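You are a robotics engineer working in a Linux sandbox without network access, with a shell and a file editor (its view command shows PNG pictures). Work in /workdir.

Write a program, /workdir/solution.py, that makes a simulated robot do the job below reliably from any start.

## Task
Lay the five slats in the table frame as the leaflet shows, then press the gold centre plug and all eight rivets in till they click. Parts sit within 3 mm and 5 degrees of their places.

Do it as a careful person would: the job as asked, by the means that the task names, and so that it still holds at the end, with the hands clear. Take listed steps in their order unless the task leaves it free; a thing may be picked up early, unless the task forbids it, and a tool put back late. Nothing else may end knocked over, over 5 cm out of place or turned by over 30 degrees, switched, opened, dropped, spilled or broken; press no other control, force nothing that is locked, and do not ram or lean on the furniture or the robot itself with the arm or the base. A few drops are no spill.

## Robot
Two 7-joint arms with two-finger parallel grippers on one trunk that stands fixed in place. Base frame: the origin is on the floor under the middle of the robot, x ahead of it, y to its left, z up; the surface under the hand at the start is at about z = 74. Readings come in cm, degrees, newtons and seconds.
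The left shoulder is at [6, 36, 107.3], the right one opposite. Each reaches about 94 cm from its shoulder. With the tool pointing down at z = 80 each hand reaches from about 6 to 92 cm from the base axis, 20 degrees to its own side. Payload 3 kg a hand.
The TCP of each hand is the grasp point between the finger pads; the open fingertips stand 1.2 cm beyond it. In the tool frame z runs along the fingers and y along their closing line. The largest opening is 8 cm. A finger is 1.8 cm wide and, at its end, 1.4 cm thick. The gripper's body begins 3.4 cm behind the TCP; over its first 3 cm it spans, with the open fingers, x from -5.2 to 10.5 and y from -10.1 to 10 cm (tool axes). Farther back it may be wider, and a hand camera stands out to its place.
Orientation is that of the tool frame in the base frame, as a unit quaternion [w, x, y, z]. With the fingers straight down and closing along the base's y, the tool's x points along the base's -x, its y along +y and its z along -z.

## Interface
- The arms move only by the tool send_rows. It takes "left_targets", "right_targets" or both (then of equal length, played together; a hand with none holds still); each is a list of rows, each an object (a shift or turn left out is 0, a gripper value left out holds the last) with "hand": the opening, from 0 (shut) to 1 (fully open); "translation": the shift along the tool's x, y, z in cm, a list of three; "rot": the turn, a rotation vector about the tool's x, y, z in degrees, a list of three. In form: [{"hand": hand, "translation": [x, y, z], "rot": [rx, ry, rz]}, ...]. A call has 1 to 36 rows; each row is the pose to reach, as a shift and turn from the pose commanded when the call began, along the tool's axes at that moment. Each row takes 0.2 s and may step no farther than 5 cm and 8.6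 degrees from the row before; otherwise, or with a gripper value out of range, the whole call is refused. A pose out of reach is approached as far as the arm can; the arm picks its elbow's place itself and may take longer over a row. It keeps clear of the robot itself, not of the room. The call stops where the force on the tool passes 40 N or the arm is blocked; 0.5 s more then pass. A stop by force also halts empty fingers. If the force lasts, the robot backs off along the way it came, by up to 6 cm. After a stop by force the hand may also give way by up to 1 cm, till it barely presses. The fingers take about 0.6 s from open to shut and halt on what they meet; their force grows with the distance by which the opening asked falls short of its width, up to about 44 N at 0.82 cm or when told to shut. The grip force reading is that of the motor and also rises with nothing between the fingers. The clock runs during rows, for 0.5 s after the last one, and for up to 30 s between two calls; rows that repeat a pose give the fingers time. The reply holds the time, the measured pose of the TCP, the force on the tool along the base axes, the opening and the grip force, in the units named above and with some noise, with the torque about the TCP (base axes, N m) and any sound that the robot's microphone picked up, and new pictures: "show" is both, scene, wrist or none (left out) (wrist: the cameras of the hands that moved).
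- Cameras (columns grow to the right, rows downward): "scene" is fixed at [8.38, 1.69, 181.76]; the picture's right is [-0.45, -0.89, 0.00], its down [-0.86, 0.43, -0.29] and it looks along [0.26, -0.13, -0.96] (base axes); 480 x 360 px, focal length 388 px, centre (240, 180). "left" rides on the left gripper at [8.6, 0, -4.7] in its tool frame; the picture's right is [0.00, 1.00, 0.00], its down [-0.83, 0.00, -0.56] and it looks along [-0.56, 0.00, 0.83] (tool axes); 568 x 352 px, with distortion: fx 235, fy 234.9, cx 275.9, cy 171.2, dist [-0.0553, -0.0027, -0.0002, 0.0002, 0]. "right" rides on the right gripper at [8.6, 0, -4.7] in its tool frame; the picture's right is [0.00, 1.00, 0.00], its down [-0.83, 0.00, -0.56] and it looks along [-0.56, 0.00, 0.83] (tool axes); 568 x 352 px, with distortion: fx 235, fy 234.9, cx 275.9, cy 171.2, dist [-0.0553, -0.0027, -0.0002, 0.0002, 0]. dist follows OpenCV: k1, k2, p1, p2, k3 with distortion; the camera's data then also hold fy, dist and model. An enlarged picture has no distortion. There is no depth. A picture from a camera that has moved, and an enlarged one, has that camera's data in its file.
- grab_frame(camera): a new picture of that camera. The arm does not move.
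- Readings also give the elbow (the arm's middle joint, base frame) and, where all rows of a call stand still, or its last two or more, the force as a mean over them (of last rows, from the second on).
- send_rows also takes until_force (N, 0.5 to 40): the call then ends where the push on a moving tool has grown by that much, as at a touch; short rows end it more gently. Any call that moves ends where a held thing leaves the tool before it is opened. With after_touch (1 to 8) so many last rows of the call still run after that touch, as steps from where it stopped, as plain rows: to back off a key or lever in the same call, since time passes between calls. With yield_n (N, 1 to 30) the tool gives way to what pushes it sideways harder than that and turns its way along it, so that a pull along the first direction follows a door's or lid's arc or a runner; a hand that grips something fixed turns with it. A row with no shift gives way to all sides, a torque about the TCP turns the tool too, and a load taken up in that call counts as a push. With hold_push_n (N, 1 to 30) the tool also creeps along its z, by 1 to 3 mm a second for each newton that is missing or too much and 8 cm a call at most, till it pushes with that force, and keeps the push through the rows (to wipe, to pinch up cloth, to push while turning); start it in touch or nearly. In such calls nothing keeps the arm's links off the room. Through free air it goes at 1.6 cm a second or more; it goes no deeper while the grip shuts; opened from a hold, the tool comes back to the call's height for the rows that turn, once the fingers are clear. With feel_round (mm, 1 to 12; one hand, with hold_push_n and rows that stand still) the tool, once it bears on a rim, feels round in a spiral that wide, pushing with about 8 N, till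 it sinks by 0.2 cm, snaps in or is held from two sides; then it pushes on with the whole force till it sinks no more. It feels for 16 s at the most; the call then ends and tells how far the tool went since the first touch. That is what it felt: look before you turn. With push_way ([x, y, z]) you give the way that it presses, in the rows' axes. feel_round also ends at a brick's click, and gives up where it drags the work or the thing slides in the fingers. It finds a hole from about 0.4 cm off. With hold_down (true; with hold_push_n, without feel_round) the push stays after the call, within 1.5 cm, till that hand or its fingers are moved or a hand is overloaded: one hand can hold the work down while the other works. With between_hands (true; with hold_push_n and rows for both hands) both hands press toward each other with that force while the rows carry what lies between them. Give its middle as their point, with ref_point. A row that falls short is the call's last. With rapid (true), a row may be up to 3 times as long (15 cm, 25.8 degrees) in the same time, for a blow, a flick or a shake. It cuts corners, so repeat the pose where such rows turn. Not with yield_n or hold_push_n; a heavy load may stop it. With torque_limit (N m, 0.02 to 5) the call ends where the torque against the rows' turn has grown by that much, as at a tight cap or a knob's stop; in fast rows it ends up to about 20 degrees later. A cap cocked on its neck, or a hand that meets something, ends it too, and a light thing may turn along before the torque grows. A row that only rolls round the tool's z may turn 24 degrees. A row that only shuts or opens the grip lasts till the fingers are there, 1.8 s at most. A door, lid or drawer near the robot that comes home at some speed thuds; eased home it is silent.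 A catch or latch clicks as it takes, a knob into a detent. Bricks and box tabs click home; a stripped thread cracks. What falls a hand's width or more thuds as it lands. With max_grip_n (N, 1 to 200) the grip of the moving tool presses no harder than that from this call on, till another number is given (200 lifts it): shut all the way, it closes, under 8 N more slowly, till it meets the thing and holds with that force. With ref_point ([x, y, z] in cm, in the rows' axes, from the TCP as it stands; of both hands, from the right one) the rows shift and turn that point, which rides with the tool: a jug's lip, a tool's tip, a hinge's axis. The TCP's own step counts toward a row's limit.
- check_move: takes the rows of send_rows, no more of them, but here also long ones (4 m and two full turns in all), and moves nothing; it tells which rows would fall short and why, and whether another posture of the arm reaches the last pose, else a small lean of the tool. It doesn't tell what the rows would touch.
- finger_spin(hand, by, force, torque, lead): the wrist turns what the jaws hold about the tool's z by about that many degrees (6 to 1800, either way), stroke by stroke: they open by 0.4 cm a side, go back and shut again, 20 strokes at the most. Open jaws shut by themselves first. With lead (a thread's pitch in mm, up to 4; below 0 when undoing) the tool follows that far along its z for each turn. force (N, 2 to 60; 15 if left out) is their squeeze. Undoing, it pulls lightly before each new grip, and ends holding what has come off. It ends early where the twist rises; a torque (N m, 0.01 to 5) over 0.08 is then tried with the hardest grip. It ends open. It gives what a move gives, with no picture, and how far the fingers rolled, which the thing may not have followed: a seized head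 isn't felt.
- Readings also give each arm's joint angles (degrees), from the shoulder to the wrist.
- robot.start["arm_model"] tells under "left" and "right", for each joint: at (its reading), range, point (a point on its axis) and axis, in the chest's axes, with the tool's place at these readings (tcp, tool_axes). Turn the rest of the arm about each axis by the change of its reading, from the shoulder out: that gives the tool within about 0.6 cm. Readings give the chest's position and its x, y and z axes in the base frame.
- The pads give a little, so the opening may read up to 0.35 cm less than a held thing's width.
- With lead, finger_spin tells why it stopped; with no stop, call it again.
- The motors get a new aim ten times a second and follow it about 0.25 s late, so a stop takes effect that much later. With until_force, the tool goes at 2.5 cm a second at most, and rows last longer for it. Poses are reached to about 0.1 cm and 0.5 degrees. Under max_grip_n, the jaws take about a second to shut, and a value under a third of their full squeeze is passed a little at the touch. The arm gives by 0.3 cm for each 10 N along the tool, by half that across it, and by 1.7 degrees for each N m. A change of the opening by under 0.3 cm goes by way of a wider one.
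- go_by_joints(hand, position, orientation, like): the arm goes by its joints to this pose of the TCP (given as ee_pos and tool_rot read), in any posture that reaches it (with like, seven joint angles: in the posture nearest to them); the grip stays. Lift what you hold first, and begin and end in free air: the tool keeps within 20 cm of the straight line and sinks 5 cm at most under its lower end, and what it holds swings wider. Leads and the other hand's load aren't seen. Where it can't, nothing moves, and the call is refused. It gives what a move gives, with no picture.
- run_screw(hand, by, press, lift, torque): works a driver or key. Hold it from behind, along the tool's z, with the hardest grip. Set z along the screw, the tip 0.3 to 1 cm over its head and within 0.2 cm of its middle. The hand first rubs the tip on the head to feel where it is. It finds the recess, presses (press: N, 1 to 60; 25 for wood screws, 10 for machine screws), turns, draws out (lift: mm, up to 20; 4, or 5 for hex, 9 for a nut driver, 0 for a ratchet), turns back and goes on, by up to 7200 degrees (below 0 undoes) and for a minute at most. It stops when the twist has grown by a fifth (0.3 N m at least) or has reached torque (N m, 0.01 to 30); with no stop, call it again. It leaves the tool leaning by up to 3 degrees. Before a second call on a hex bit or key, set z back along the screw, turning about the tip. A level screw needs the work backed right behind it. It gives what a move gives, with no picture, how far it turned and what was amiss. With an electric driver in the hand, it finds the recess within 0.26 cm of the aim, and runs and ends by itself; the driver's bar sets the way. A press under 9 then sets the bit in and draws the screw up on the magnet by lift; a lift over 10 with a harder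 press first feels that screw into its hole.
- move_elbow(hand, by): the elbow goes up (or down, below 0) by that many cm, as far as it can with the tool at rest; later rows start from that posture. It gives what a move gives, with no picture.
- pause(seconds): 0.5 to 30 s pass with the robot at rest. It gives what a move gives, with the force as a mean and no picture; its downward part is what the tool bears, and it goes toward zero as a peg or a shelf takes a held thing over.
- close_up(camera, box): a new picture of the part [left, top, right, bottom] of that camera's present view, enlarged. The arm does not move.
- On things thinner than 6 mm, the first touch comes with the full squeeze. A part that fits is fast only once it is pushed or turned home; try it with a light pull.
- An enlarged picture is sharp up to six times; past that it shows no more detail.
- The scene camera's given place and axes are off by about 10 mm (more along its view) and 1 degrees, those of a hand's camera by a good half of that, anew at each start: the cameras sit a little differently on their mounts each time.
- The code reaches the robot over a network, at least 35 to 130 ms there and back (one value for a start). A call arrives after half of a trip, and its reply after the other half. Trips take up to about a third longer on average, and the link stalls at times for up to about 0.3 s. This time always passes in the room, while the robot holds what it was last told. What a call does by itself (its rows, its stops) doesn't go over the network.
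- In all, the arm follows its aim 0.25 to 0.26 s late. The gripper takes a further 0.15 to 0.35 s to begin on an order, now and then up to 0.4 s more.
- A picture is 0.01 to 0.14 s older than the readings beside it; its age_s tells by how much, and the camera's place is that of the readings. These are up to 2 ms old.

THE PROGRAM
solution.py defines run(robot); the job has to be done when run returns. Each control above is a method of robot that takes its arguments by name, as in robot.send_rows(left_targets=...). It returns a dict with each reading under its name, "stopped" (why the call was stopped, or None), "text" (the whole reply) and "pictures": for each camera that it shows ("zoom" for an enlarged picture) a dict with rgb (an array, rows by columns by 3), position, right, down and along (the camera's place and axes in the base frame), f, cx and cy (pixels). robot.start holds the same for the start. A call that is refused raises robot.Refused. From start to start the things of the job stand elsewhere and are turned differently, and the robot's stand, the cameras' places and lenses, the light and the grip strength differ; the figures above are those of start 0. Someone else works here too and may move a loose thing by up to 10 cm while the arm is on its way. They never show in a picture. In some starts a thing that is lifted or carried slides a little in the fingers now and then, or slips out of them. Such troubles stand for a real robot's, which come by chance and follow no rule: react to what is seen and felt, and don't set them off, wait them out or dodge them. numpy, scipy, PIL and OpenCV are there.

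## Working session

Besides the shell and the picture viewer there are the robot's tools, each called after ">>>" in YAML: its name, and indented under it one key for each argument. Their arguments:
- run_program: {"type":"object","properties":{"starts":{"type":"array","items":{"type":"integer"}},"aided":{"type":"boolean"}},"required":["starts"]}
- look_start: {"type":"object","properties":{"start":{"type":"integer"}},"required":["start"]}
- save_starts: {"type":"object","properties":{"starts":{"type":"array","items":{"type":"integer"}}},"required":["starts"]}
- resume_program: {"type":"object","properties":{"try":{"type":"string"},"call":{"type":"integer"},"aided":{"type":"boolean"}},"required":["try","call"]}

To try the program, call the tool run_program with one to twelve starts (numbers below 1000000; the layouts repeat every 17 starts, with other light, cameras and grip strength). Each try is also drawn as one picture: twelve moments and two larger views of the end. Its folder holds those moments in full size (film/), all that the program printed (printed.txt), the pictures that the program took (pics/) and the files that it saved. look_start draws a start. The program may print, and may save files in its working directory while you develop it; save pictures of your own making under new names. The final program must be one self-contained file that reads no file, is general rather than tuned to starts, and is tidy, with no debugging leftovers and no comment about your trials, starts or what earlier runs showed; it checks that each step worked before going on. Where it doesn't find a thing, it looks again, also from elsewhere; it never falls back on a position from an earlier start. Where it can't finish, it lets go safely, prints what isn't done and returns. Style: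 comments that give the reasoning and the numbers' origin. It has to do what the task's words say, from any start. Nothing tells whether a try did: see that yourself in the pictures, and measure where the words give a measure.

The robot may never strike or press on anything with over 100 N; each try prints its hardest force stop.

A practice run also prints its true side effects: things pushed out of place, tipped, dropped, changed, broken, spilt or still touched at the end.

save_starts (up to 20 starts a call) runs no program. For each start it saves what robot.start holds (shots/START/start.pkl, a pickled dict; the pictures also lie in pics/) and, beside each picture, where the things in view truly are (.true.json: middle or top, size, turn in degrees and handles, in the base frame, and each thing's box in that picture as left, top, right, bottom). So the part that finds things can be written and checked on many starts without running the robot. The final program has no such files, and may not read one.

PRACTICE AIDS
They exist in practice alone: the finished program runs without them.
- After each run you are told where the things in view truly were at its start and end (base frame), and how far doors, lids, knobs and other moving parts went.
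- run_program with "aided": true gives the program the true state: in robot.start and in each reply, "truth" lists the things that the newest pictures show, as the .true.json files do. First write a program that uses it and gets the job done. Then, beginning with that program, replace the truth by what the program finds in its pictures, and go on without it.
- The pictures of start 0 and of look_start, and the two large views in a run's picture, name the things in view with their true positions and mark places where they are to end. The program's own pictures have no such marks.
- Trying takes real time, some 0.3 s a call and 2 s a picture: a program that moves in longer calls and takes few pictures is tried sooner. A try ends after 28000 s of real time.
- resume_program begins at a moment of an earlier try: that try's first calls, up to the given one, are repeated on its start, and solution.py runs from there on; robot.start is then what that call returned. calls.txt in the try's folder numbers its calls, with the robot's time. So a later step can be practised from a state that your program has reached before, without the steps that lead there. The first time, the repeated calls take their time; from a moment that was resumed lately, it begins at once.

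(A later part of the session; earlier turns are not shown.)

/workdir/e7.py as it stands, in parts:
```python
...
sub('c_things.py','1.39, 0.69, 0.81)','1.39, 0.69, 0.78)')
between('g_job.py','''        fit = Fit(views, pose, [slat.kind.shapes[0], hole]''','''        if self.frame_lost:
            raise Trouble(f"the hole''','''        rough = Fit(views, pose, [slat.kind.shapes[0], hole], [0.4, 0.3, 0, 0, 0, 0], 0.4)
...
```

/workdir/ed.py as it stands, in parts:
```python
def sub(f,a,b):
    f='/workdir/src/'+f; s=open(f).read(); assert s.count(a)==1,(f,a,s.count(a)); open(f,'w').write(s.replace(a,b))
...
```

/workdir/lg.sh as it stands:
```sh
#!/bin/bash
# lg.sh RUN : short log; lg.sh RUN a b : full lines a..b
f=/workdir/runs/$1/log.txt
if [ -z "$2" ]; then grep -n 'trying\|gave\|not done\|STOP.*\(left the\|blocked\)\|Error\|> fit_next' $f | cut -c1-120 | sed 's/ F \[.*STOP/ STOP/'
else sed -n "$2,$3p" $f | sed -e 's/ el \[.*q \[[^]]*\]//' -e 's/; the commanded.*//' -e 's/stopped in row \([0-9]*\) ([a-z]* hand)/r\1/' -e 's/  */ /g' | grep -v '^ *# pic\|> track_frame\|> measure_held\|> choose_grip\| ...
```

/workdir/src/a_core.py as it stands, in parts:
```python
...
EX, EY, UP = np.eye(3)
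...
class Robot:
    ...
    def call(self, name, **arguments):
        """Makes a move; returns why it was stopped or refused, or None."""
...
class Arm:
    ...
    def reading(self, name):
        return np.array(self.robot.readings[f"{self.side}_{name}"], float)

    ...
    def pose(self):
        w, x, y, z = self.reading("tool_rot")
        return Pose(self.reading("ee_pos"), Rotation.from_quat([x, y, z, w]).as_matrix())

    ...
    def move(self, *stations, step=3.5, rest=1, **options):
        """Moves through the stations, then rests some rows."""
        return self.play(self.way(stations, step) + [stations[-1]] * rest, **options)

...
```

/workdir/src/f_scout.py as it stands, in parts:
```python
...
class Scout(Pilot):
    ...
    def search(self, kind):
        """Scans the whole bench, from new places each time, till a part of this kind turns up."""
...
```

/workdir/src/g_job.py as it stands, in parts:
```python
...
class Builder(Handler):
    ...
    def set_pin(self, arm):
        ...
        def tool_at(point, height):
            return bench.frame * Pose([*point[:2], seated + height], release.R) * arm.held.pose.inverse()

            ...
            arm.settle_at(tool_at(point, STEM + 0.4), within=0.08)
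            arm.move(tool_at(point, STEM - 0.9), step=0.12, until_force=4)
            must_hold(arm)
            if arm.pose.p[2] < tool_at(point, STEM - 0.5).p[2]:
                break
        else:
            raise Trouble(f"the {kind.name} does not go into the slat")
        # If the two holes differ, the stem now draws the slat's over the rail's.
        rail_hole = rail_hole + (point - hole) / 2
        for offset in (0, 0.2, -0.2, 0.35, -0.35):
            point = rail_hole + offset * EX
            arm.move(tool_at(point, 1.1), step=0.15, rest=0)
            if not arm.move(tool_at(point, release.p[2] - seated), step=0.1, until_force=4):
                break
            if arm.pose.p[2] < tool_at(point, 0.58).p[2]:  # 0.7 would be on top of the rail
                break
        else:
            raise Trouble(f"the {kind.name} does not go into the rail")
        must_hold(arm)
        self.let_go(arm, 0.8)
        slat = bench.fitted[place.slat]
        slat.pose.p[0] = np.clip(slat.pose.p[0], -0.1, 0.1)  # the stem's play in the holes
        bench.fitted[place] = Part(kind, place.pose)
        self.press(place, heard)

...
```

```bash
cd /workdir; W=170 ./lg.sh 020_start104 1205 1250; echo; W=170 ./lg.sh 020_start107 1240 1275; echo;  W=170 ./lg.sh 020_start108 1015 1050
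```

```text
 . t1037 l 5 [70.99 48.34 79.94] y15 l0 F [ 0.7 0.4 -0.8] gap 1.28 
 > set_pin left
 > hover left 4.70 [1.50, 2.50, 1.50]
 . t1038 l 2 [71. 48.3 86.39] y15 l0 F [ 1. 0.4 -0.6] gap 1.28 
 . t1040 l 7 [63.39 27.93 86.25] y7 l0 F [0. 0.9 1. ] gap 1.28 
 . t1041 go_by_joints l 0 [63.36 27.97 86.44] y7 l0 F [ 0. -0.9 0.5] gap 1.28 
 . t1043 l 7 [55.68 7.6 86.43] y0 l0 F [ 0.3 0.1 -0.1] gap 1.28 
 . t1044 go_by_joints l 0 [55.7 7.61 86.48] y0 l0 F [-0.8 0.3 0.7] gap 1.28 
 . t1045 l 3 [55.69 7.6 85.8 ] y0 l0 F [-0.1 -0.1 -0.2] gap 1.28 
 ~ fit 194 measure_held [v92] n 74 share 1.00 1.00 d [-0.02 0.08 0.01] [-0.47 0.32 -0. ]
 < measure_held None P[-0.07 -0.01 0.86] y-165.1 l0.7 axis [-0.54 -0.5 ] cpu 0.0
 < hover [Place[-5.2 5.5 1.8], P[-5.2 5.5 2.05] y-15.0 l0.0, v92] cpu 0.3
 > find_hole v92 Place[-5.2 5.5 1.8]
 ~ fit 195 find_hole [v92] n 101 share 0.95 0.97 d [0.19 0.03 0. ] [0. 0. 0.]
 ~ fit 196 find_hole [v92] n 24 share 1.00 1.00 d [-0. 0. 0.] [0. 0. 0.]
 < find_hole [-5.3 5.49 1.4 ] cpu 0.0
 . t1047 l 3 [55.67 7.62 83.63] y0 l1 F [ 1.2 -0.2 -0.1] gap 1.28 
 . t1048 l 3 [55.74 7.56 83.61] y-0 l1 F [ 0.1 -1. -0.6] gap 1.28 
 . t1051 l 13 [55.77 7.55 82.25] y0 l1 F [-0.4 0.7 0. ] gap 1.28 uf4 
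 . t1052 l 1 [55.83 7.51 82.17] y0 l1 F [-0.9 0. 0. ] gap 1.28 
 . t1054 l 11 [55.81 7.56 81.7 ] y0 l1 F [-0.6 -0.6 -0.8] gap 1.28 uf4 STOP r8: the force on the tool changed by as much as was asked
 . t1056 l 5 [55.89 7.58 82.1 ] y0 l1 F [-3.8 -0.7 -1.7] gap 1.28 
 . t1057 HEARD ['pop'] l 11 [55.98 7.57 82. ] y0 l1 F [-1.5 1.2 -0.9] gap 1.28 uf4 STOP r4: the force on the tool changed by as much as was asked
 . t1059 l 4 [55.75 7.53 82.23] y0 l1 F [ 0.2 -0.7 0.2] gap 1.28 
 . t1062 l 11 [55.67 7.49 81.43] y0 l1 F [0.3 0.2 0. ] gap 1.28 uf4 
 . t1064 l 4 [55.67 7.49 81.43] y0 l1 F [-0.7 0.1 -0.6] gap 2.17 
 . t1065 l 6 [55.67 7.5 83.8 ] y-0 l1 F [ 0.1 -0.6 0.6] gap 2.17 
 > press Place[-5.2 5.5 1.8] 7
 . t1066 l 1 [55.61 7.63 86.48] y-0 l1 F [-0.1 0.4 0.1] gap 2.17 
 . t1068 l 1 [55.93 7.61 86.5 ] y-0 l0 F [-0.1 -0.5 0.5] gap 0.00 
 . t1069 l 3 [55.94 7.59 84.44] y0 l0 F [0.6 0.4 0.5] gap 0.00 
 . t1070 l 3 [56. 7.53 83.01] y0 l0 F [-0.1 -1. 0.7] gap 0.00 
 . t1071 l 3 [55.95 7.55 83.01] y-0 l0 F [-0.6 -1.2 -0.7] gap 0.00 
 . t1075 HEARD ['snap'] l 22 [55.97 7.54 82.09] y0 l0 F [ 0.7 0.2 -0.2] gap 0.00 uf6 STOP r17: the force on the tool changed by as much as was asked
 . t1076 l 2 [55.87 7.61 82.6 ] y0 l0 F [ 0.2 -0.2 -0.4] gap 0.00 
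> fit_next rivet
 > locate rivet
 . t1078 l 2 [55.88 7.78 86.44] y-0 l0 F [ 0.1 0.2 -1.2] gap 0.00 
 . t1079 l 5 [54.93 23.13 86.66] y16 l3 F [ 0.4 0.3 -0.5] gap 8.00 
 . t1081 go_by_joints l 0 [54.92 23.18 86.43] y16 l3 F [-1. -0.6 -0.4] gap 8.00 
 . t1082 l 4 [54.11 37.15 86.37] y32 l6 F [-0.6 -0.2 -0.7] gap 8.00 
 . t1083 go_by_joints l 0 [54.12 37.15 86.44] y32 l6 F [ 0.4 0.4 -0.1] gap 8.00 
 . t1084 l 4 [53.32 49.29 86.52] y44 l8 F [-0.4 -0.7 0. ] gap 8.00 
 . t1086 go_by_joints l 0 [53.39 49.35 86.4 ] y44 l8 F [0.3 0. 0.5] gap 8.00 

 . t1050 l 7 [55.01 20.94 86.04] y0 l0 F [-0.1 1.1 0.2] gap 1.27 
 . t1051 go_by_joints l 0 [55.02 21. 86.47] y0 l0 F [ 0. 0.3 -1.2] gap 1.27 
 . t1053 l 8 [60.51 -3.53 86.62] y-0 l0 F [-0.6 0. 0.1] gap 1.27 
 . t1054 go_by_joints l 0 [60.7 -3.59 86.47] y0 l0 F [ 0.3 -0.3 0.3] gap 1.27 
 . t1055 l 3 [60.7 -3.64 85.72] y0 l0 F [ 0.4 0.7 -0.1] gap 1.27 
 ~ fit 192 measure_held [v94] n 74 share 0.97 0.96 d [-0.02 -0.08 -0.11] [-0.59 0.05 -0. ]
 < measure_held None P[-0.01 0.01 0.65] y-179.9 l0.8 axis [-0.05 -0.82] cpu 0.0
 < hover [Place[-5.2 -5.5 1.8], P[-5.2 -5.5 2.05] y-0.0 l0.0, v94] cpu 0.3
 > find_hole v94 Place[-5.2 -5.5 1.8]
 ~ fit 193 find_hole [v94] n 92 share 0.99 0.99 d [-0.26 -0.01 0. ] [0. 0. 0.]
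 ~ fit 194 find_hole [v94] n 24 share 1.00 1.00 d [-0.01 0. 0. ] [0. 0. 0.]
 < find_hole [-5.3 -5.5 1.4] cpu 0.0
 . t1057 l 3 [60.93 -3.5 83.58] y0 l1 F [-0.2 -0.1 -0.1] gap 1.27 
 . t1058 l 3 [60.83 -3.43 83.48] y0 l1 F [-1.3 0.7 0.6] gap 1.27 
 . t1059 l 3 [60.84 -3.56 83.49] y0 l1 F [-0.7 1.2 0.3] gap 1.27 
 . t1062 l 14 [60.84 -3.62 82.01] y0 l1 F [ 0. -0.6 0.5] gap 1.27 uf4 
 . t1063 l 1 [60.93 -3.64 81.89] y0 l1 F [-3.6 -0.2 1.1] gap 1.27 
 . t1065 l 11 [60.87 -3.6 81.63] y0 l1 F [-1.4 -0.5 1. ] gap 1.27 uf4 STOP r7: the force on the tool changed by as much as was asked
 . t1067 HEARD ['pop'] l 5 [61.02 -3.55 81.99] y0 l1 F [-3.8 -0.4 -0.7] gap 1.27 
 . t1069 l 11 [61.02 -3.48 81.81] y-0 l1 F [-3.8 -0.3 -0.6] gap 1.27 uf4 STOP r6: the force on the tool changed by as much as was asked
 . t1070 l 4 [60.91 -3.46 82.12] y0 l1 F [0.7 0.4 0. ] gap 1.27 
 . t1073 l 11 [60.84 -3.48 81.23] y0 l1 F [-1.6 1. 0.7] gap 1.27 uf4 STOP r10: the force on the tool changed by as much as was asked
 . t1074 l 4 [60.94 -3.49 81.28] y0 l1 F [-0.2 0.6 -0.1] gap 2.14 
 . t1076 l 6 [60.93 -3.34 83.76] y0 l1 F [0.6 1.1 0.3] gap 2.14 
 > press Place[-5.2 -5.5 1.8] 8
 . t1077 l 1 [60.81 -3.27 86.46] y0 l1 F [ 0.5 -0.1 0.2] gap 2.14 
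 . t1078 l 1 [61.01 -3.33 86.53] y-0 l0 F [ 0.1 -1.1 0.2] gap 0.00 
 . t1080 l 3 [61.21 -3.43 84.54] y-0 l0 F [ 0.1 0.5 -0.1] gap 0.00 
 . t1081 l 3 [61.15 -3.47 83.13] y-0 l0 F [0.6 0.1 0.2] gap 0.00 
 . t1082 l 3 [61.07 -3.55 83.15] y-0 l0 F [0. 0.4 1.2] gap 0.00 
 . t1083 l 3 [61. -3.51 83.15] y-0 l0 F [ 0.1 -1.3 -0.1] gap 0.00 
 . t1088 HEARD ['snap'] l 22 [60.98 -3.42 82.05] y-0 l0 F [-0.5 0.5 1.5] gap 0.00 uf6 STOP r18: the force on the tool changed by as much as was asked
 . t1088 l 2 [60.95 -3.52 82.57] y0 l0 F [-0.2 0.1 -0.1] gap 0.00 
> inspect

 > set_pin right
 > hover right 4.70 [1.50, 2.50, 1.50]
 . t856 r 2 [ 68.88 -39.96 86.3 ] y0 l0 F [-0.4 -0.1 0.2] gap 1.18 
 . t859 r 9 [ 53.51 -17.88 86.47] y0 l0 F [ 0.6 0.6 -0.8] gap 1.18 
 . t860 r 2 [ 50.83 -14.03 86.45] y0 l0 F [-0.5 -0.5 0.2] gap 1.18 
 . t861 go_by_joints r 0 [ 50.84 -14.03 86.46] y0 l0 F [ 0.4 0.3 -0.3] gap 1.18 
 . t862 r 3 [ 50.81 -14.03 85.88] y0 l0 F [-0.3 -0.4 0.4] gap 1.18 
 ~ fit 194 measure_held [v76] n 68 share 1.00 1.00 d [-0. -0.02 0.02] [0.08 0.39 0. ]
 < measure_held None P[-0.02 -0.02 0.89] y-179.9 l0.4 axis [-0.28 0.3 ] cpu 0.0
 < hover [Place[ -5.2 -11. 1.8], P[ -5.2 -11. 2.05] y0.0 l0.0, v76] cpu 0.5
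 > find_hole v76 Place[ -5.2 -11. 1.8]
 ~ fit 195 find_hole [v76] n 82 share 0.91 0.94 d [-0.09 -0.03 0. ] [0. 0. 0.]
 ~ fit 196 find_hole [v76] n 24 share 1.00 1.00 d [-0.01 0. 0. ] [0. 0. 0.]
 < find_hole [ -5.3 -11.04 1.4 ] cpu 0.1
 . t864 r 3 [ 50.78 -14. 83.7 ] y0 l0 F [ 0.2 -0.2 0.7] gap 1.18 
 . t865 r 3 [ 50.79 -14. 83.67] y0 l0 F [ 0.2 -0.2 -0.2] gap 1.18 
 . t868 r 13 [ 50.82 -14.07 82.31] y0 l0 F [ 0. -0.3 -0.2] gap 1.18 uf4 
 . t869 r 1 [ 50.86 -14. 82.21] y0 l0 F [ 0.1 0.1 -0.2] gap 1.18 
 . t871 r 11 [ 50.85 -13.99 81.77] y0 l0 F [-1.7 -1.2 -0.4] gap 1.18 uf4 STOP r8: the force on the tool changed by as much as was asked
 . t873 HEARD ['pop'] r 5 [ 51.15 -13.99 82.2 ] y0 l0 F [-2.7 -0.9 0.4] gap 1.18 
 . t875 r 11 [ 51.07 -13.96 81.89] y1 l0 F [-1.1 -0.9 1.6] gap 1.18 uf4 STOP r7: the force on the tool changed by as much as was asked
 . t876 r 5 [ 50.85 -14.08 82.24] y0 l0 F [0. 0.7 0.7] gap 1.18 
 . t879 r 11 [ 50.82 -14.04 81.36] y0 l0 F [0.1 0.5 0. ] gap 1.18 uf4 
 . t881 r 4 [ 50.82 -14.05 81.36] y0 l0 F [ 0.6 0.5 -0.9] gap 2.11 
 . t883 r 6 [ 50.82 -14.09 83.97] y0 l0 F [-0.2 0. 0.4] gap 2.11 
 > press Place[ -5.2 -11. 1.8] 3
 . t884 r 1 [ 50.71 -14.14 86.47] y0 l0 F [ 0.8 0. -0.7] gap 2.11 
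 . t885 r 1 [ 50.94 -14.12 86.5 ] y0 l0 F [-0.2 -0.3 0.2] gap 0.00 
 . t886 r 3 [ 51.04 -14.11 84.42] y0 l0 F [ 0.3 0.3 -0.7] gap 0.00 
 . t888 r 3 [ 51.03 -14.11 83.11] y0 l0 F [-0.6 -1. 0.4] gap 0.00 
 . t889 r 3 [ 50.99 -14.03 83.07] y0 l0 F [ 0. -1. 0.1] gap 0.00 
 . t893 HEARD ['snap'] r 22 [ 50.93 -14.05 82.05] y0 l0 F [ 0.9 0.2 -0.3] gap 0.00 uf6 STOP r16: the force on the tool changed by as much as was asked
 . t894 r 2 [ 51.05 -14.01 82.52] y0 l0 F [-0.9 -0.3 -0.6] gap 0.00 
> fit_next rivet
```

```bash
cd /workdir; cat src/c_things.py | sed -n 55,147p
```

```text
        self.spins = (0, 180) if seat == 0 else (0,)  # the ways round in which it fits a seat
        self.holes = [(0, 0.78)] if seat == 0 else [(-RAIL_X, 0.39), (RAIL_X, 0.39)]
        self.solids = [self.corners]
        self.skin = surface(self.corners.min(0), self.corners.max(0), 1.4)
        self.shapes = [Shape(WOOD, self.top, spacing=0.3)] + [
            Shape(DARK, circle(radius, 0, (x, 0)), False, 0.1) for x, radius in self.holes]


def rounded_cylinder(radius, flat_end, round_end, rounding):
    way, a = np.sign(round_end - flat_end), np.linspace(0, np.pi / 2, 4)
    return np.concatenate([circle(radius, flat_end)] + [
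        circle(radius - rounding * (1 - c), round_end - way * rounding * (1 - s))
        for c, s in zip(np.cos(a), np.sin(a))])


class PinKind:
    """A rivet or the plug: origin in its head, the stem toward -z."""
    top, underside, tip = 0.5, -0.4, -2.5

    def __init__(self, name, mix, least_quality, head_radius, stem_radius, hole_radius):
        self.name, self.least_quality = name, least_quality
        self.width, self.stem_radius, self.hole_radius = 2 * head_radius, stem_radius, hole_radius
        self.solids = [rounded_cylinder(head_radius, self.underside, self.top, 0.22),
                       rounded_cylinder(stem_radius, 0.0, self.tip, 0.12)]
        self.corners = np.concatenate(self.solids)
        self.skin = self.corners[::4]
        # The tip is a shape of its own, since it alone tells how a held pin has swung.
        neck = self.tip + 0.25
        self.shapes = [Shape(mix, self.solids[0], spacing=0.1),
                       Shape(DARK, np.r_[circle(stem_radius, 0), circle(stem_radius, neck)], spacing=0.1),
                       Shape(DARK, rounded_cylinder(stem_radius, neck, self.tip, 0.12), spacing=0.07)]


LONG, MIDDLING, SHORT = SLATS = [SlatKind(name + " slat", seat) for seat, name
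                                 in enumerate(("long", "middling", "short"))]
# Nothing else is gold, but holes and shadows are dark: a rivet has to show more of its outline.
PLUG = PinKind("plug", GOLD, 0.42, 1.39, 0.69, 0.78)
RIVET = PinKind("rivet", DARK, 0.62, 0.7, 0.29, 0.39)
PINS = [PLUG, RIVET]
KINDS = SLATS + PINS  # in the leaflet's order

# About the board's middle: its three fixed wooden holders, and the room round it.
HOLDERS = [box([-half, y - 1.5, BOARD_Z], [half, y + 1.5, -1.1])
           for half, y in ((9, 40.5), (9, -34.5), (1.5, -40))]
BOARD = box([-17, -43, TABLE_Z], [17, 43, BOARD_Z])
TABLE = box([-22, -70, TABLE_Z - 5], [70, 70, TABLE_Z])
WALL = box([-80, 61, -20], [80, 80, 80])
LEAFLET_AREA = box([24, -30, TABLE_Z], [45, 30, 22])

# The leaflet is a tent card; its origin is the middle of its footprint.
LEAFLET = np.array([[x, y, z] for x, z in ((-9.65, 0), (0, 26.5), (9.65, 0)) for y in (-21, 21)])


class Part:
    def __init__(self, kind, pose, quality=1.0):
        self.kind, self.pose, self.quality = kind, pose, quality
        self.failures = 0
        self.misses = 0  # close looks in a row that did not show it
        self.doubted = False  # the last look before gripping it failed

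    @property
    def upright(self):
        return angle_between(self.pose.R[:, 2], UP) < 15

    @property
    def inverted(self):
        return angle_between(self.pose.R[:, 2], UP) > 125

    @property
    def core(self):
        return self.pose.to_base([[0, 0, -0.5 if self.kind in SLATS else 0]])

    @property
    def pieces(self):
        return [self.pose.to_base(corners) for corners in self.kind.solids]


def pieces_of(parts):
    return [piece for part in parts for piece in part.pieces]


class Place:
    """Where a part is to end, in the frame's axes; a pin's place names the slat that it holds."""

    def __init__(self, kind, pose, slat=None):
        self.kind, self.pose, self.slat = kind, pose, slat


SEATS = [Place(SLATS[abs(seat)], Pose([0, seat * SEAT_PITCH, SlatKind.thickness], turn(180 * (seat < 0) * UP)))
         for seat in (0, 1, -1, 2, -2)]
PLACES = SEATS + [Place(PLUG if seat.kind is LONG else RIVET,
                        Pose(seat.pose.to_base([x, 0, -PinKind.underside])), seat)
                  for seat in SEATS for x, _ in seat.kind.holes]
```

```bash
cd /workdir; cat > t41.py <<'E'
# rail-hole search statistics
import re,glob,collections
import numpy as np
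rows=[]
for f in sorted(glob.glob('runs/01[5-9]_start*/log.txt')+glob.glob('runs/02*_start*/log.txt')):
    L=open(f).read().split('\n')
    done=collections.Counter()
    i=0
    while i<len(L):
        l=L[i]
        m=re.search(r'> find_hole \S+ Place\[\s*(\S+)\s+(\S+)',l)
        if m:
            px,py=float(m[1]),float(m[2])
            j=i+1; hole=None; ev=[]
            while j<len(L) and '> press' not in L[j] and 'trying' not in L[j] and '> fit_next' not in L[j]:
                mm=re.search(r'< find_hole \[\s*(\S+)\s+(\S+)',L[j])
                if mm: hole=(float(mm[1]),float(mm[2]))
                mm=re.search(r'\[\s*(\S+)\s+(\S+)\s+(\S+)\s*\] y\S+ l\d+ F \[\s*(\S+)\s+(\S+)\s+(\S+)\s*\]',L[j])
                if mm and 'uf4' in L[j]: ev.append(([float(x) for x in mm.groups()],'STOP' in L[j],'pop' in L[j]))
                elif 'pop' in L[j]: ev.append((None,None,True))
                j+=1
            ok='> press' in L[j] if j<len(L) else False
            if hole and ok:
                rows.append((f.split('/')[1],px,py,done[py],hole,ev))
                done[py]+=1
            i=j
        i+=1
c=collections.Counter()
for r in rows:
    ev=[e for e in r[5] if e[0]]
    c[(r[3],len(ev))]+=1
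print(sorted(c.items()))
for r in rows:
    ev=[e for e in r[5] if e[0]]
    if len(ev)>2:
        x0,y0=ev[0][0][:2]
        print(r[0],r[1],r[2],'nth',r[3],'hole off %.2f %.2f'%(r[4][0]-r[1],r[4][1]-r[2]),' | '.join('%.2f %.2f z%.2f F%.1f %.1f'%(e[0][0]-x0,e[0][1]-y0,e[0][2]-ev[0][0][2],e[0][3],e[0][4]) for e in ev[1:]),'POP' if any(e[2] for e in r[5]) else '')
E
python3 t41.py | cut -c1-210
```

```text
[((0, 2), 140), ((0, 4), 3), ((0, 8), 1), ((1, 2), 94), ((1, 4), 9)]
015_start0 5.2 -5.5 nth 0 hole off 0.00 0.02 -0.21 0.06 z0.01 F0.1 -0.5 | 0.18 -0.03 z-0.78 F-0.2 -0.4 | 0.11 -0.03 z-1.78 F0.2 -0.4 
015_start1 -5.2 5.5 nth 1 hole off -0.05 0.03 0.05 -0.01 z-0.53 F-0.7 0.3 | 0.15 -0.08 z-0.45 F-2.9 0.0 | -0.03 -0.05 z-0.91 F0.1 -1.7 
016_start8 5.2 -5.5 nth 1 hole off -0.06 0.00 0.02 0.06 z-0.57 F-1.8 -0.8 | 0.21 0.04 z-0.42 F-1.2 0.3 | -0.01 0.01 z-0.97 F-0.4 0.0 POP
017_start11 0.0 0.0 nth 0 hole off -0.03 -0.01 -0.01 -0.01 z-0.36 F-0.8 0.7 | 0.06 -0.04 z-0.29 F-3.3 -0.4 | -0.20 -0.10 z-0.83 F0.8 -0.4 
017_start12 -5.2 11.0 nth 1 hole off -0.07 0.01 -0.05 0.04 z-0.50 F-1.5 -0.7 | 0.22 -0.05 z-0.34 F-2.8 0.0 | -0.07 -0.01 z-0.89 F0.6 0.1 POP
017_start16 5.2 11.0 nth 0 hole off -0.05 -0.01 0.02 0.27 z0.01 F0.3 0.4 | 0.19 -0.28 z-0.96 F-0.7 0.1 | 0.16 -0.14 z-1.50 F0.8 -0.9 
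019_start11 -5.2 -11.0 nth 1 hole off 0.02 -0.07 0.02 -0.04 z0.02 F-0.2 0.3 | -0.16 0.25 z-0.92 F0.3 -0.1 | -0.16 0.26 z-1.04 F-0.3 0.0 
019_start13 -5.2 -11.0 nth 1 hole off -0.01 -0.05 -0.23 -0.30 z0.00 F0.2 -0.2 | -0.02 0.14 z-0.75 F0.1 0.2 | -0.02 0.15 z-1.68 F1.8 1.3 
019_start13 -5.2 11.0 nth 1 hole off -0.07 0.01 0.10 0.00 z0.02 F0.2 0.2 | -0.17 -0.20 z-1.01 F0.2 -0.1 | -0.01 -0.12 z-1.60 F0.7 -1.9 
020_start102 0.0 0.0 nth 0 hole off -0.08 -0.04 -0.25 0.03 z0.05 F0.2 -0.9 | 0.11 0.08 z-0.03 F0.2 0.1 | -0.47 0.05 z0.08 F0.5 -0.1 | 0.35 0.03 z-0.55 F0.5 -0.5 | 0.32 0.08 z-1.18 F0.2 1.0 | 0.38 0.04 z-1.19 F0
020_start104 -5.2 5.5 nth 1 hole off -0.10 -0.01 0.04 0.01 z-0.55 F-0.6 -0.6 | 0.21 0.02 z-0.25 F-1.5 1.2 | -0.10 -0.06 z-0.82 F0.3 0.2 POP
020_start107 -5.2 -5.5 nth 1 hole off -0.10 0.00 0.03 0.02 z-0.38 F-1.4 -0.5 | 0.18 0.14 z-0.20 F-3.8 -0.3 | 0.00 0.14 z-0.78 F-1.6 1.0 POP
020_start108 -5.2 -11.0 nth 1 hole off -0.10 -0.04 0.03 0.08 z-0.54 F-1.7 -1.2 | 0.25 0.11 z-0.42 F-1.1 -0.9 | 0.00 0.03 z-0.95 F0.1 0.5 POP
```

```bash
cd /workdir; cat src/a_core.py
```

```text
"""Builds the side table top: five slats, the centre plug and eight rivets.

Both hand cameras are first calibrated on the frame's holes. Every part is then
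found by fitting its known shape to pictures from two places, is measured again
in the fingers before it is set down, and is checked where it ends.
Lengths are in cm, angles in degrees, forces in N; poses are in the base frame.
"""
import copy
import functools
import itertools
import math

import cv2
import numpy as np
from scipy import ndimage
from scipy.spatial import ConvexHull
from scipy.spatial.transform import Rotation

# ---------------------------------------------------------------- geometry

EX, EY, UP = np.eye(3)
DOWN = np.diag([-1.0, 1.0, -1.0])  # fingers down, camera on the robot's side


def unit(v):
    v = np.asarray(v, float)
    return v / np.maximum(np.linalg.norm(v, axis=-1, keepdims=True), 1e-9)


def turn(vector):
    """Rotation matrix of a rotation vector in degrees."""
    return cv2.Rodrigues(np.radians(np.asarray(vector, float)))[0]


def turn_vector(matrix):
    return Rotation.from_matrix(matrix).as_rotvec(degrees=True)


def angle_between(a, b):
    return math.degrees(math.acos(np.clip(unit(a) @ unit(b), -1, 1)))


def swing(a, b):
    """Rotation vector of the shortest turn that takes direction a to b."""
    return unit(np.cross(a, b)) * angle_between(a, b)


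def wrap(angle):
    return (angle + 180) % 360 - 180


def heading(v):
    return math.degrees(math.atan2(v[1], v[0]))


class Pose:
    """A place p and axes R; a * b is the pose b given in a's axes."""

    def __init__(self, p=(0, 0, 0), R=np.eye(3)):
        self.p, self.R = np.array(p, float), np.array(R, float)

    def __mul__(self, other):
        return Pose(self.p + self.R @ other.p, self.R @ other.R)

    def inverse(self):
        return Pose(-self.R.T @ self.p, self.R.T)

    def to_base(self, points):
        return np.asarray(points, float) @ self.R.T + self.p

    def to_local(self, points):
        return (np.asarray(points, float) - self.p) @ self.R

    def shifted(self, by):
        return Pose(self.p + by, self.R)

    def raised(self, by):
        return self.shifted(by * UP)

    def backed(self, by):
        """A tool pose drawn back along its fingers."""
        return self.shifted(-by * self.R[:, 2])

    def nudged(self, step):
        """Shifted by step[:3] and turned by step[3:6], both in its own axes."""
        return self * Pose(step[:3], turn(step[3:6]))


def tool_axes(yaw, tilt=0.0):
    """Fingers down, turned by yaw; a positive tilt raises the camera's side."""
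    return turn(yaw * UP) @ turn(tilt * EY) @ DOWN


def camera_axes(picture):
    axes = np.column_stack([picture[k] for k in ("right", "down", "along")])
    return Rotation.from_matrix(axes).as_matrix()


class Trouble(Exception):
    """A step did not work; the caller looks again and retries."""


class Lost(Trouble):
    """A part is nowhere on the bench, so trying again is of no use."""


def must(stopped):
    if stopped:
        raise Trouble(stopped)


# ---------------------------------------------------------------- the arms

FINGER_TIP = 1.2  # the fingertips stand this far beyond the TCP
FULL_OPENING = 8.0

# Link lengths from robot.start["arm_model"]: shoulder to elbow, elbow to wrist,
# the wrist's offset from the tool's axis, and from there down to the TCP.
UPPER_ARM, FOREARM, WRIST_OFFSET, HAND_LENGTH = 32.66, 39.28, 8.8, 20.7
FOREARM_KINK = 12.1  # between the line from elbow to wrist and the forearm's roll axis
# Shoulder to wrist. Folded closer (elbow joint past 169) the arm throws its
# elbow sideways, where the wall is; the upper limit is an all but straight arm.
WRIST_RANGE = (24.2, 70.9)
# An upper arm that leans back farther than this can put the elbow into the wall.
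UPPER_ARM_SLOPE = 97.0
LAST_JOINT_MIDDLE, LAST_JOINT_SWING = -45.0, 154.0  # -209 to 119, less 10 each way


class Robot:
    """The robot's controls, its newest readings and the sounds it has heard."""

    def __init__(self, controls):
        self.controls = controls
        self.readings = controls.start
        self.sounds = []
        self.left, self.right = Arm(self, "left"), Arm(self, "right")
        self.arms = (self.left, self.right)

    def ask(self, name, **arguments):
        reply = getattr(self.controls, name)(**arguments)
        for line in reply["text"].splitlines():
            if line.startswith("heard:"):
                self.sounds += line[6:].replace(",", " ").split()
        return reply

    def call(self, name, **arguments):
        """Makes a move; returns why it was stopped or refused, or None."""
        try:
            self.readings = self.ask(name, **arguments)
        except self.controls.Refused as refusal:
            return f"refused: {refusal}"
        return self.readings["stopped"]


class Arm:
    def __init__(self, robot, side):
        self.robot, self.side = robot, side
        self.sign = 1 if side == "left" else -1
        start = robot.readings
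        chest = Pose(start["chest position"], np.array(start["chest axes"]).T)
        self.shoulder = chest.to_base(start["arm_model"][side]["point"][0])
        picture = start["pictures"][side]
        self.given_mount = self.pose.inverse() * Pose(picture["position"], camera_axes(picture))
        self.mount = self.given_mount  # the camera in the tool frame, till it is calibrated
        self.white_balance = np.ones(3, np.float32)
        self.aim = self.pose  # the commanded pose, from which rows count
        self.held = None  # the part in the fingers; its pose is in the tool frame
        self.taken = None  # the same part, as it lay before
        self.lens = {k: float(picture[k]) for k in ("f", "cx", "cy")}
        self.distortion = float(picture.get("dist", [0.0])[0])
        self.picture_size = np.array(picture["rgb"].shape[1::-1], float)

    def reading(self, name):
        return np.array(self.robot.readings[f"{self.side}_{name}"], float)

    @property
    def pose(self):
        w, x, y, z = self.reading("tool_rot")
        return Pose(self.reading("ee_pos"), Rotation.from_quat([x, y, z, w]).as_matrix())

    @property
    def gap(self):
        return float(self.reading("finger_gap"))

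    @property
    def empty(self):
        """For shut fingers; the thinnest thing, a rivet's stem, reads 0.45 cm."""
        return self.gap < 0.25

    def holds(self, kind):
        """Whether the fingers are as far apart as on such a part; the pads give 0.1 cm."""
        return abs(self.gap - (kind.width - 0.1)) < 0.3

    def yaw_and_lean(self, pose):
        """Splits the tool's axes into a yaw and a lean away from the vertical.

        The yaw is counted within the last joint's range, so that going
        straight from one yaw to another never runs into that joint's stop.
        """
        lean = swing(-UP, pose.R[:, 2])
        yaw = heading(-(turn(-lean) @ pose.R)[:, 0])
        middle = heading(pose.p - self.shoulder) + self.sign * LAST_JOINT_MIDDLE
        return middle + wrap(yaw - middle), lean

    def reaches(self, pose):
        """Whether the pose is in easy reach with the elbow upright."""
        along = pose.R[:, 2]
        hand = pose.p - HAND_LENGTH * along - self.shoulder
        forearm = unit(hand * [1, 1, 0])
        for _ in range(5):  # the wrist's offset lies in the plane of forearm and tool
            offset = unit(forearm - (forearm @ along) * along)
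            wrist = hand - WRIST_OFFSET * offset
            span = np.linalg.norm(wrist)
            cosine = (span**2 + FOREARM**2 - UPPER_ARM**2) / (2 * span * FOREARM)
            slope = math.asin(wrist[2] / span) - math.acos(np.clip(cosine, -1, 1))
            slope -= math.radians(FOREARM_KINK)
            forearm = math.cos(slope) * unit(wrist * [1, 1, 0]) + math.sin(slope) * UP
        last_joint = self.sign * heading([-pose.R[:, 0] @ offset, -pose.R[:, 1] @ offset])
        cosine = (span**2 + UPPER_ARM**2 - FOREARM**2) / (2 * span * UPPER_ARM)
        upper_arm = math.degrees(math.asin(wrist[2] / span) + math.acos(np.clip(cosine, -1, 1)))
        # Straight, or bent far sideways, the wrist flips over and takes the elbow with it.
        below = (forearm[2] * forearm - UP) * np.sign(math.cos(slope))
        sideways = angle_between(along - (along @ forearm) * forearm, below)
        return (WRIST_RANGE[0] < span < WRIST_RANGE[1] and upper_arm < UPPER_ARM_SLOPE
                and angle_between(forearm, along) > 14 and sideways < 70
                and abs(wrap(last_joint - LAST_JOINT_MIDDLE)) < LAST_JOINT_SWING)

    def line(self, start, end, step=3.5, turn_step=7.5):
        """Poses from start to end, one a row, easing in and out on long ways."""
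        (yaw0, lean0), (yaw1, lean1) = self.yaw_and_lean(start), self.yaw_and_lean(end)
        sweep = math.hypot(yaw1 - yaw0, np.linalg.norm(lean1 - lean0))
        count = max(1, math.ceil(max(np.linalg.norm(end.p - start.p) / step, sweep / turn_step)))
        shares = np.ones(count) if count < 3 else np.r_[0.5, np.ones(count - 1), 0.5]
        return [Pose(start.p + s * (end.p - start.p),
                     turn(lean0 + s * (lean1 - lean0)) @ tool_axes(yaw0 + s * (yaw1 - yaw0)))
                for s in np.cumsum(shares) / shares.sum()]

    def play(self, poses, opening=None, **options):
        """Runs through the poses, one a row; returns why it stopped early, or None."""
        while poses:
            back, rows = self.aim.inverse(), []
            for pose in poses[:36]:
                step = back * pose
                rotation = turn_vector(step.R)
                if np.linalg.norm(rotation) > 160:  # rotation vectors wrap round at 180
                    break
                rows.append({"translation": step.p.tolist(), "rot": rotation.tolist()})
                if opening is not None:
                    rows[-1]["hand"] = float(np.clip(opening / FULL_OPENING, 0, 1))
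            stopped = self.robot.call("send_rows", **{f"{self.side}_targets": rows}, **options)
            if stopped:
                self.aim = self.pose
                return stopped
            self.aim, poses = poses[len(rows) - 1], poses[len(rows):]
        return None

    def way(self, stations, step=3.5):
        """Poses in straight lines from the present aim through the stations."""
        return [pose for leg in zip([self.aim, *stations], stations) for pose in self.line(*leg, step)]

    def move(self, *stations, step=3.5, rest=1, **options):
        """Moves through the stations, then rests some rows."""
        return self.play(self.way(stations, step) + [stations[-1]] * rest, **options)

    def settle_at(self, pose, within=0.1):
        """Comes to a pose in free air.

        Each move ends some 0.5 mm off at random, so a miss is mostly just tried
        again; a third of it is put down to the aim itself having drifted.
        """
        for _ in range(4):
            must(self.move(pose.raised(0.2), pose))
            miss = self.pose.p - pose.p
            self.aim = self.aim.shifted(miss / 3)
            if np.linalg.norm(miss) < within:
                break

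    def fingers(self, opening, rows=3, **options):
        return self.play([self.aim] * rows, opening, **options)

    def elbow_swing(self, start, end):
        """How far, in cm, the arm may swing its elbow out of upright between two near poses."""
        round_shoulder = abs(wrap(heading(end.p - self.shoulder) - heading(start.p - self.shoulder)))
        turned = np.linalg.norm(turn_vector(start.R.T @ end.R))
        leaning = math.hypot(*end.R[:2, 2]) * math.dist(start.p[:2], end.p[:2])
        return 0.075 * round_shoulder + 0.04 * turned + 0.15 * leaning

    def straighten(self):
        """Brings the elbow back upright, or a little inward on the side of the wall."""
        start, joints = self.aim, self.reading("joint angles")
        roll = joints[2] + (7 if self.side == "left" and joints[1] > 15 else 0)
        if abs(roll) < 5:
            return
        if abs(roll) > 30:  # on so long a way the hand may sink by 5 cm
            must(self.move(start.raised(8), rest=0))
            joints = self.reading("joint angles")
        # The nearest posture is a compromise with the other joints and goes 0.7 of the way.
        joints[:3] += roll / 0.7 * np.array([math.cos(math.radians(joints[1])), 0, -1])
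        x, y, z, w = Rotation.from_matrix(self.aim.R).as_quat()
        if self.robot.call("go_by_joints", hand=self.side, position=self.aim.p.tolist(),
                           orientation=[w, x, y, z], like=joints.tolist()):
            self.aim = self.pose
        if abs(roll) > 30:
            must(self.move(start, rest=0))

    def aimed_at(self, target, axes, distance):
        """The tool's pose with these axes that has the target on the camera's axis."""
        return Pose(target - axes @ (self.mount.p + distance * self.mount.R[:, 2]), axes)

    def picture(self, points):
        """A picture enlarged to the part of the view that holds these points."""
        seen = (self.pose * self.mount).to_local(points)
        seen = seen[:, :2] / np.maximum(seen[:, 2:], 1.0)
        seen *= 1 + self.distortion * np.minimum((seen**2).sum(1, keepdims=True), 2.0)
        pixels = seen * self.lens["f"] + [self.lens["cx"], self.lens["cy"]]
        size = self.picture_size
        low, high = np.clip(pixels.min(0), 0, size), np.clip(pixels.max(0), 0, size)
        half = size / 2 * max(((high - low) / size).max(), 1 / 6)  # sharp up to six times
        middle = np.clip((low + high) / 2, half, size - half)
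        box = np.clip(np.r_[middle - half, middle + half], 0, np.r_[size, size])
        reply = self.robot.ask("close_up", camera=self.side, box=box.tolist())
        return View(self, reply["pictures"]["zoom"])
```

```bash
cd /workdir; cp -r src src_020; python3 - <<'E'
from ed import *
sub('g_job.py','''        rail_hole = rail_hole + (point - hole) / 2
        for offset in (0, 0.2, -0.2, 0.35, -0.35):
            point = rail_hole + offset * EX
            arm.move(tool_at(point, 1.1), step=0.15, rest=0)
            if not arm.move(tool_at(point, release.p[2] - seated), step=0.1, until_force=4):
                break
            if arm.pose.p[2] < tool_at(point, 0.58).p[2]:  # 0.7 would be on top of the rail
                break
        else:
''','''        rail_hole, way = rail_hole + (point - hole) / 2, EX
        for offset in (0, 0.15, -0.15, 0.3, -0.3):
            point = rail_hole + offset * way
            arm.move(tool_at(point, 1.1), step=0.15, rest=0)
            if not arm.move(tool_at(point, release.p[2] - seated), step=0.1, until_force=4):
                break
            if arm.pose.p[2] < tool_at(point, 0.58).p[2]:  # 0.7 would be on top of the rail
                break
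            if not offset:  # give way to the sideways push: going against it can prise a rivet out
                way = np.sign(arm.steady_force() @ bench.frame.R[:, 0]) * EX
        else:
''')
sub('g_job.py','''        slat = bench.fitted[place.slat]
        slat.pose.p[0] = np.clip(slat.pose.p[0], -0.1, 0.1)  # the stem's play in the holes
''','''        bench.fitted[place.slat].pose.p[0] = 0  # the stem has lined the holes up
''')
sub('a_core.py','''    def elbow_swing(self''','''    def steady_force(self):
        """The force on the tool as a mean; a single reading is some 0.6 N off."""
        self.robot.call("pause", seconds=0.5)
        return self.reading("wrist_force")

    def elbow_swing(self''')
E
cat src/d_find.py
```

```text
# ---------------------------------------------------------------- finding things

def ramp(values, low, high):
    return np.clip((values - low) / (high - low), 0, 1).astype(np.float32)


def disc(radius):
    size = 2 * int(radius) + 1
    return cv2.getStructuringElement(cv2.MORPH_ELLIPSE, (size, size))


def woodness(view):
    """Red less blue, over the brightness: teak has 0.5 to 1, all else under 0.3."""
    rgb = view.blurred(0.7)
    return ramp((rgb[..., 0] - rgb[..., 2]) / (rgb.mean(2) + 5), 0.25, 0.5)


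def goldness(view):
    """The lack of blue against green: about 0.8 on the plug, 0.5 on teak."""
    rgb = view.blurred(0.7)
    return ramp((rgb[..., 1] - rgb[..., 2]) / (rgb[..., 1] + 10), 0.45, 0.65)


def blackness(view, scale):
    """Small colourless patches that are darker, or less green, than what is round them.

    A head's top can shine as bright as the board, but it is never green, while
    a shadow on the board always is.
    """
    rgb = view.blurred(0.7)
    light = rgb.mean(2) + 1
    green = cv2.GaussianBlur((rgb[..., 1] - rgb[..., 0]) / (light + 10), (0, 0), 0.7)
    window = np.ones((2 * int(1.5 * scale) + 1,) * 2)
    darker = 1 - light / cv2.morphologyEx(light, cv2.MORPH_CLOSE, window)
    greyer = cv2.morphologyEx(np.maximum(green, 0), cv2.MORPH_CLOSE, window) - np.maximum(green, 0)
    return (np.maximum(ramp(darker, 0.15, 0.5), ramp(greyer, 0.04, 0.1) * ramp(darker, 0, 0.05))
            * (1 - ramp(green, 0.05, 0.13)) * (1 - woodness(view)))


def seen_at(views, images, points):
    """Each view's image at the points, and whether the view sees them."""
    return (np.array([sample(image, view.project(points)) for view, image in zip(views, images)]),
            np.array([view.shows(points) for view in views]))


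def mean_seen(values, seen, least=1):
    count = seen.sum(0)
    return ((values * seen).sum(0) / np.maximum(count, 1) * (count >= least)).astype(np.float32)


def stencil(polygons, yaw, half, cell):
    """Convex outlines, turned by yaw and filled in on a square grid round the origin."""
    middle = int(half / cell)
    image = np.zeros((2 * middle + 1,) * 2, np.float32)
    for polygon in polygons:
        corners = (polygon @ turn(yaw * UP).T)[:, 1::-1] / cell + middle
        cv2.fillConvexPoly(image, cv2.convexHull(np.round(16 * corners).astype(np.int32)), 1, shift=4)
    return image


def best_match(image, grid, templates):
    """The score and pose of the best of the (yaw, template) pairs on a ground grid."""
    best = (-np.inf, None)
    for yaw, template in templates:
        scores = cv2.filter2D(image, -1, template, borderType=cv2.BORDER_CONSTANT)
        at = np.unravel_index(scores.argmax(), scores.shape)
        if scores[at] > best[0]:
            best = (scores[at], Pose(grid[at], turn(yaw * UP)))
    return best


def contrast_template(inside, rim):
    """Scores the mean inside a stencil less the mean of a rim of so many cells round it."""
    outside = cv2.dilate(inside, disc(rim)) - inside
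    return inside / inside.sum() - outside / outside.sum()


def find_frame(view, grid, cell, yaws, laid=()):
    """Ring, rails and laid slats, brown on the green board; None if they aren't there."""
    redness = np.log((view.rgb[..., 0] + 5) / (view.rgb[..., 1] + 5))
    values, seen = seen_at([view], [redness], grid)
    green = np.percentile(values[seen], 5)
    image = ramp(values[0] - green, 0.05, 0.25)
    templates = []
    ring = stencil([RING.corners], 0, 17, cell) - stencil([RING.corners * 0.94], 0, 17, cell)
    for yaw in yaws:
        rails = stencil([rail.corners for rail in RAILS] + list(laid), yaw, 17, cell)
        templates.append((yaw, contrast_template(np.maximum(ring, rails), 1.6 / cell)))
    score, pose = best_match(image, grid, templates)
    return pose if score > 0.3 else None  # the frame scores about 0.6


def balance_white(arm, view, frame):
    """Takes out the camera's colour cast by the board's green round the frame."""
    pixels = view.project(frame.to_base(ground_grid((-16, -16), (16, 16), BOARD_Z, 0.5)))
    colours = sample(view.rgb, pixels)[view.sees(pixels)] + 1
    green = colours[:, 1] / colours[:, 0]
    board = np.median(colours[green > np.percentile(green, 80)], axis=0)
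    arm.white_balance = (arm.white_balance * BOARD_COLOUR * board[1] / board).astype(np.float32)


def find_leaflet(views, board):
    """The white card behind the board: paler inside its front's border than the table outside."""
    def border(inset):
        side = np.linspace(inset / 28, 0.6, 10)[:, None] * [9.65, 0, 26.5] + [-9.65, 0, 0]
        foot = side[0] + np.linspace(-20, 20, 12)[:, None] * EY
        return np.r_[foot, side + (21 - inset) * EY, side - (21 - inset) * EY]

    # Closing wipes out the print on the card.
    colours = [np.log(cv2.morphologyEx(view.blurred(0.7), cv2.MORPH_CLOSE, disc(3)) + 1)
               for view in views]
    places = ground_grid((22, -20), (46, 20), TABLE_Z, 0.8).reshape(-1, 1, 3)
    best = (-np.inf, None)
    for yaw in range(-30, 31, 3):
        (inside, seen), (outside, seen_too) = (
            seen_at(views, colours, board.to_base(places + border(inset) @ turn(yaw * UP).T))
            for inset in (0.8, -0.8))
        grey = np.abs(outside[..., 0] - outside[..., 1]) < 0.06
        paler = np.clip(inside.min(-1) - outside.max(-1), -0.2, 0.2) * grey
        scores = mean_seen(paler, seen & seen_too).mean(1)
        if scores.max() > best[0]:
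            best = (scores.max(), board * Pose(places[scores.argmax(), 0], turn(yaw * UP)))
    fit = Fit(views, best[1], [Shape(PALE, LEAFLET[:4], spacing=1.0)], [1, 1, 0, 0, 0, 3], 1.5)
    # By the light, the card scores 0.04 to 0.09 and shows half of its outline.
    return fit.pose if best[0] > 0.02 and fit.share() > 0.3 else None


SLAT_LEEWAY = [2, 2, 1.5, 3, 4, 8]


def fit_slat(views, kind, pose, reach, leeway=SLAT_LEEWAY):
    """The slat's pose, and a score from 0 to 1 in which sides, ends and holes count alike."""
    if reach > 0.5:  # from far off the small holes would catch on to the wrong edges
        pose = Fit(views, pose, kind.shapes[:1], leeway, reach).pose
    fit = Fit(views, pose, kind.shapes, leeway, 0.4)
    piece = np.where(fit.shape > 0, 2, np.abs(fit.points[:, 1]) < 1.99)
    return fit.pose, np.mean([fit.share(piece == number) for number in np.unique(piece)] or [0])


def find_slats(views, grid, cell):
    """The slats that lie in the area of a ground grid, best match first."""
    wood = mean_seen(*seen_at(views, [woodness(view) for view in views], grid))
    templates = {kind: [(yaw, contrast_template(stencil([kind.top], yaw, 16, cell), 1 / cell))
                        for yaw in range(0, 360 if kind.seat else 180, 4)] for kind in SLATS}
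    found = []
    for _ in range(8):
        score, rough = max((best_match(wood, grid, templates[kind]) for kind in SLATS),
                           key=lambda match: match[0])
        if score < 0.3:
            break
        # The stencils differ little, so the edges and holes decide which slat it is.
        fits = [(kind, *fit_slat(views, kind, rough.nudged([0, 0, 0, 0, 0, flip]), 1.5))
                for kind in SLATS for flip in ((0, 180) if kind.seat else (0,))]
        kind, pose, quality = max(fits, key=lambda fit: fit[2])
        if quality > 0.5:
            found.append(Part(kind, pose, quality))
        else:
            pose = rough
        place = np.abs(pose.to_local(grid))
        wood[(place[..., 0] < kind.top[:, 0].max() + 0.5) & (place[..., 1] < 2.3)] = 0
    return found


def directions(count):
    """Directions spread evenly over the sphere."""
    z = np.linspace(0.999, -0.999, count)
    a = np.arange(count) * np.pi * (3 - math.sqrt(5))
    return np.c_[np.sqrt(1 - z**2) * np.cos(a), np.sqrt(1 - z**2) * np.sin(a), z]


def stem_direction(views, black, kind, head):
    """The pin's axis whose stem, where it shows beside the head, covers most black."""
    axes = directions(450)
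    stems = head + axes[:, None] * np.linspace(-0.6, kind.tip, 8)[:, None]
    gain = np.zeros(len(axes))
    for view, image in zip(views, black):
        pixels = view.project(stems)
        out = np.linalg.norm(pixels - view.project(head), axis=2) / view.scale(head)
        shown = np.diff(np.maximum(out, kind.width / 2), axis=1) * view.shows(stems[:, 1:])
        gain += ((sample(image, pixels[:, 1:]) - 0.6) * shown).sum(1)
    return axes[gain.argmax()]


PIN_LEEWAY = [1, 1, 1, 25, 25, 0]


def fit_head(views, black, kind, head):
    """The pin with its head about here, in the attitude that explains most edges."""
    standing = Fit(views, Pose(head), kind.shapes, [1, 1, 1, 0, 0, 0], 0.5)
    leaning = [Fit(views, Pose(head, turn(swing(UP, axis))), kind.shapes, PIN_LEEWAY, 0.5)
               for axis in (UP, stem_direction(views, black, kind, head))]
    # A pin that stands free is exactly upright, so that fit has a head start.
    fit = max([standing] + leaning, key=lambda fit: fit.merit(0.08 * (fit is standing)))
    return Part(kind, fit.pose, fit.share())


def fit_fallen(views, kind, pose):
    """The same by a long search; beside its own shadow, a fallen pin fits only from a close guess."""
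    def best_of(starts):
        return max((Fit(views, start, kind.shapes, PIN_LEEWAY, 0.35) for start in starts), key=Fit.merit)

    best = best_of([pose] + [Pose(pose.p, turn(swing(UP, axis))) for axis in directions(60)])
    steps = np.diag([0.2, 0.2, 0.3, 14, 14, 0])[:5]
    while True:
        fit = best_of(map(best.pose.nudged, np.r_[steps, -steps]))
        if fit.merit() <= best.merit():
            return Part(kind, best.pose, best.share())
        best = fit


def find_pins(views, kind, grid, cell, heights, most=20):
    """Pins of one kind over a ground grid: blobs that all views put in one place."""
    black = [blackness(view, float(np.median(view.scale(grid)))) for view in views]
    heads = [goldness(view) for view in views] if kind is PLUG else black
    blob = contrast_template(stencil([circle(0.4 * kind.width, 0)], 0, 3, cell), 0.9 / cell)
    scores = []
    for height in heights:
        values, seen = seen_at(views, heads, grid + height * UP)
        values = np.array([cv2.filter2D(layer, -1, blob) for layer in values])
        seen = np.array([cv2.erode(layer.astype(np.uint8), disc(0.7 / cell)) for layer in seen])
        # The square root lets a view that shows nothing there weigh heavily.
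        scores.append(mean_seen(np.sqrt(np.maximum(values, 0)), seen, least=2) ** 2)
    scores, found = np.array(scores), []
    for _ in range(most):
        level, row, column = np.unravel_index(scores.argmax(), scores.shape)
        if scores[level, row, column] < 0.25:
            break
        head = grid[row, column] + heights[level] * UP
        scores[:, np.linalg.norm((grid - head)[..., :2], axis=2) < kind.width / 2 + 0.5] = 0
        if mean_seen(*seen_at(views, heads, head[None]))[0] < 0.3:
            continue  # made up of the rays to pins that are found already
        pin = fit_head(views, black, kind, head)
        if pin.quality > kind.least_quality:
            found.append(pin)
            for view, image in zip(views, heads):
                for solid in kind.solids:
                    hull = cv2.convexHull(view.project(pin.pose.to_base(solid * 1.2)).astype(np.int32))
                    cv2.fillConvexPoly(image, hull, 0)
    return found
```

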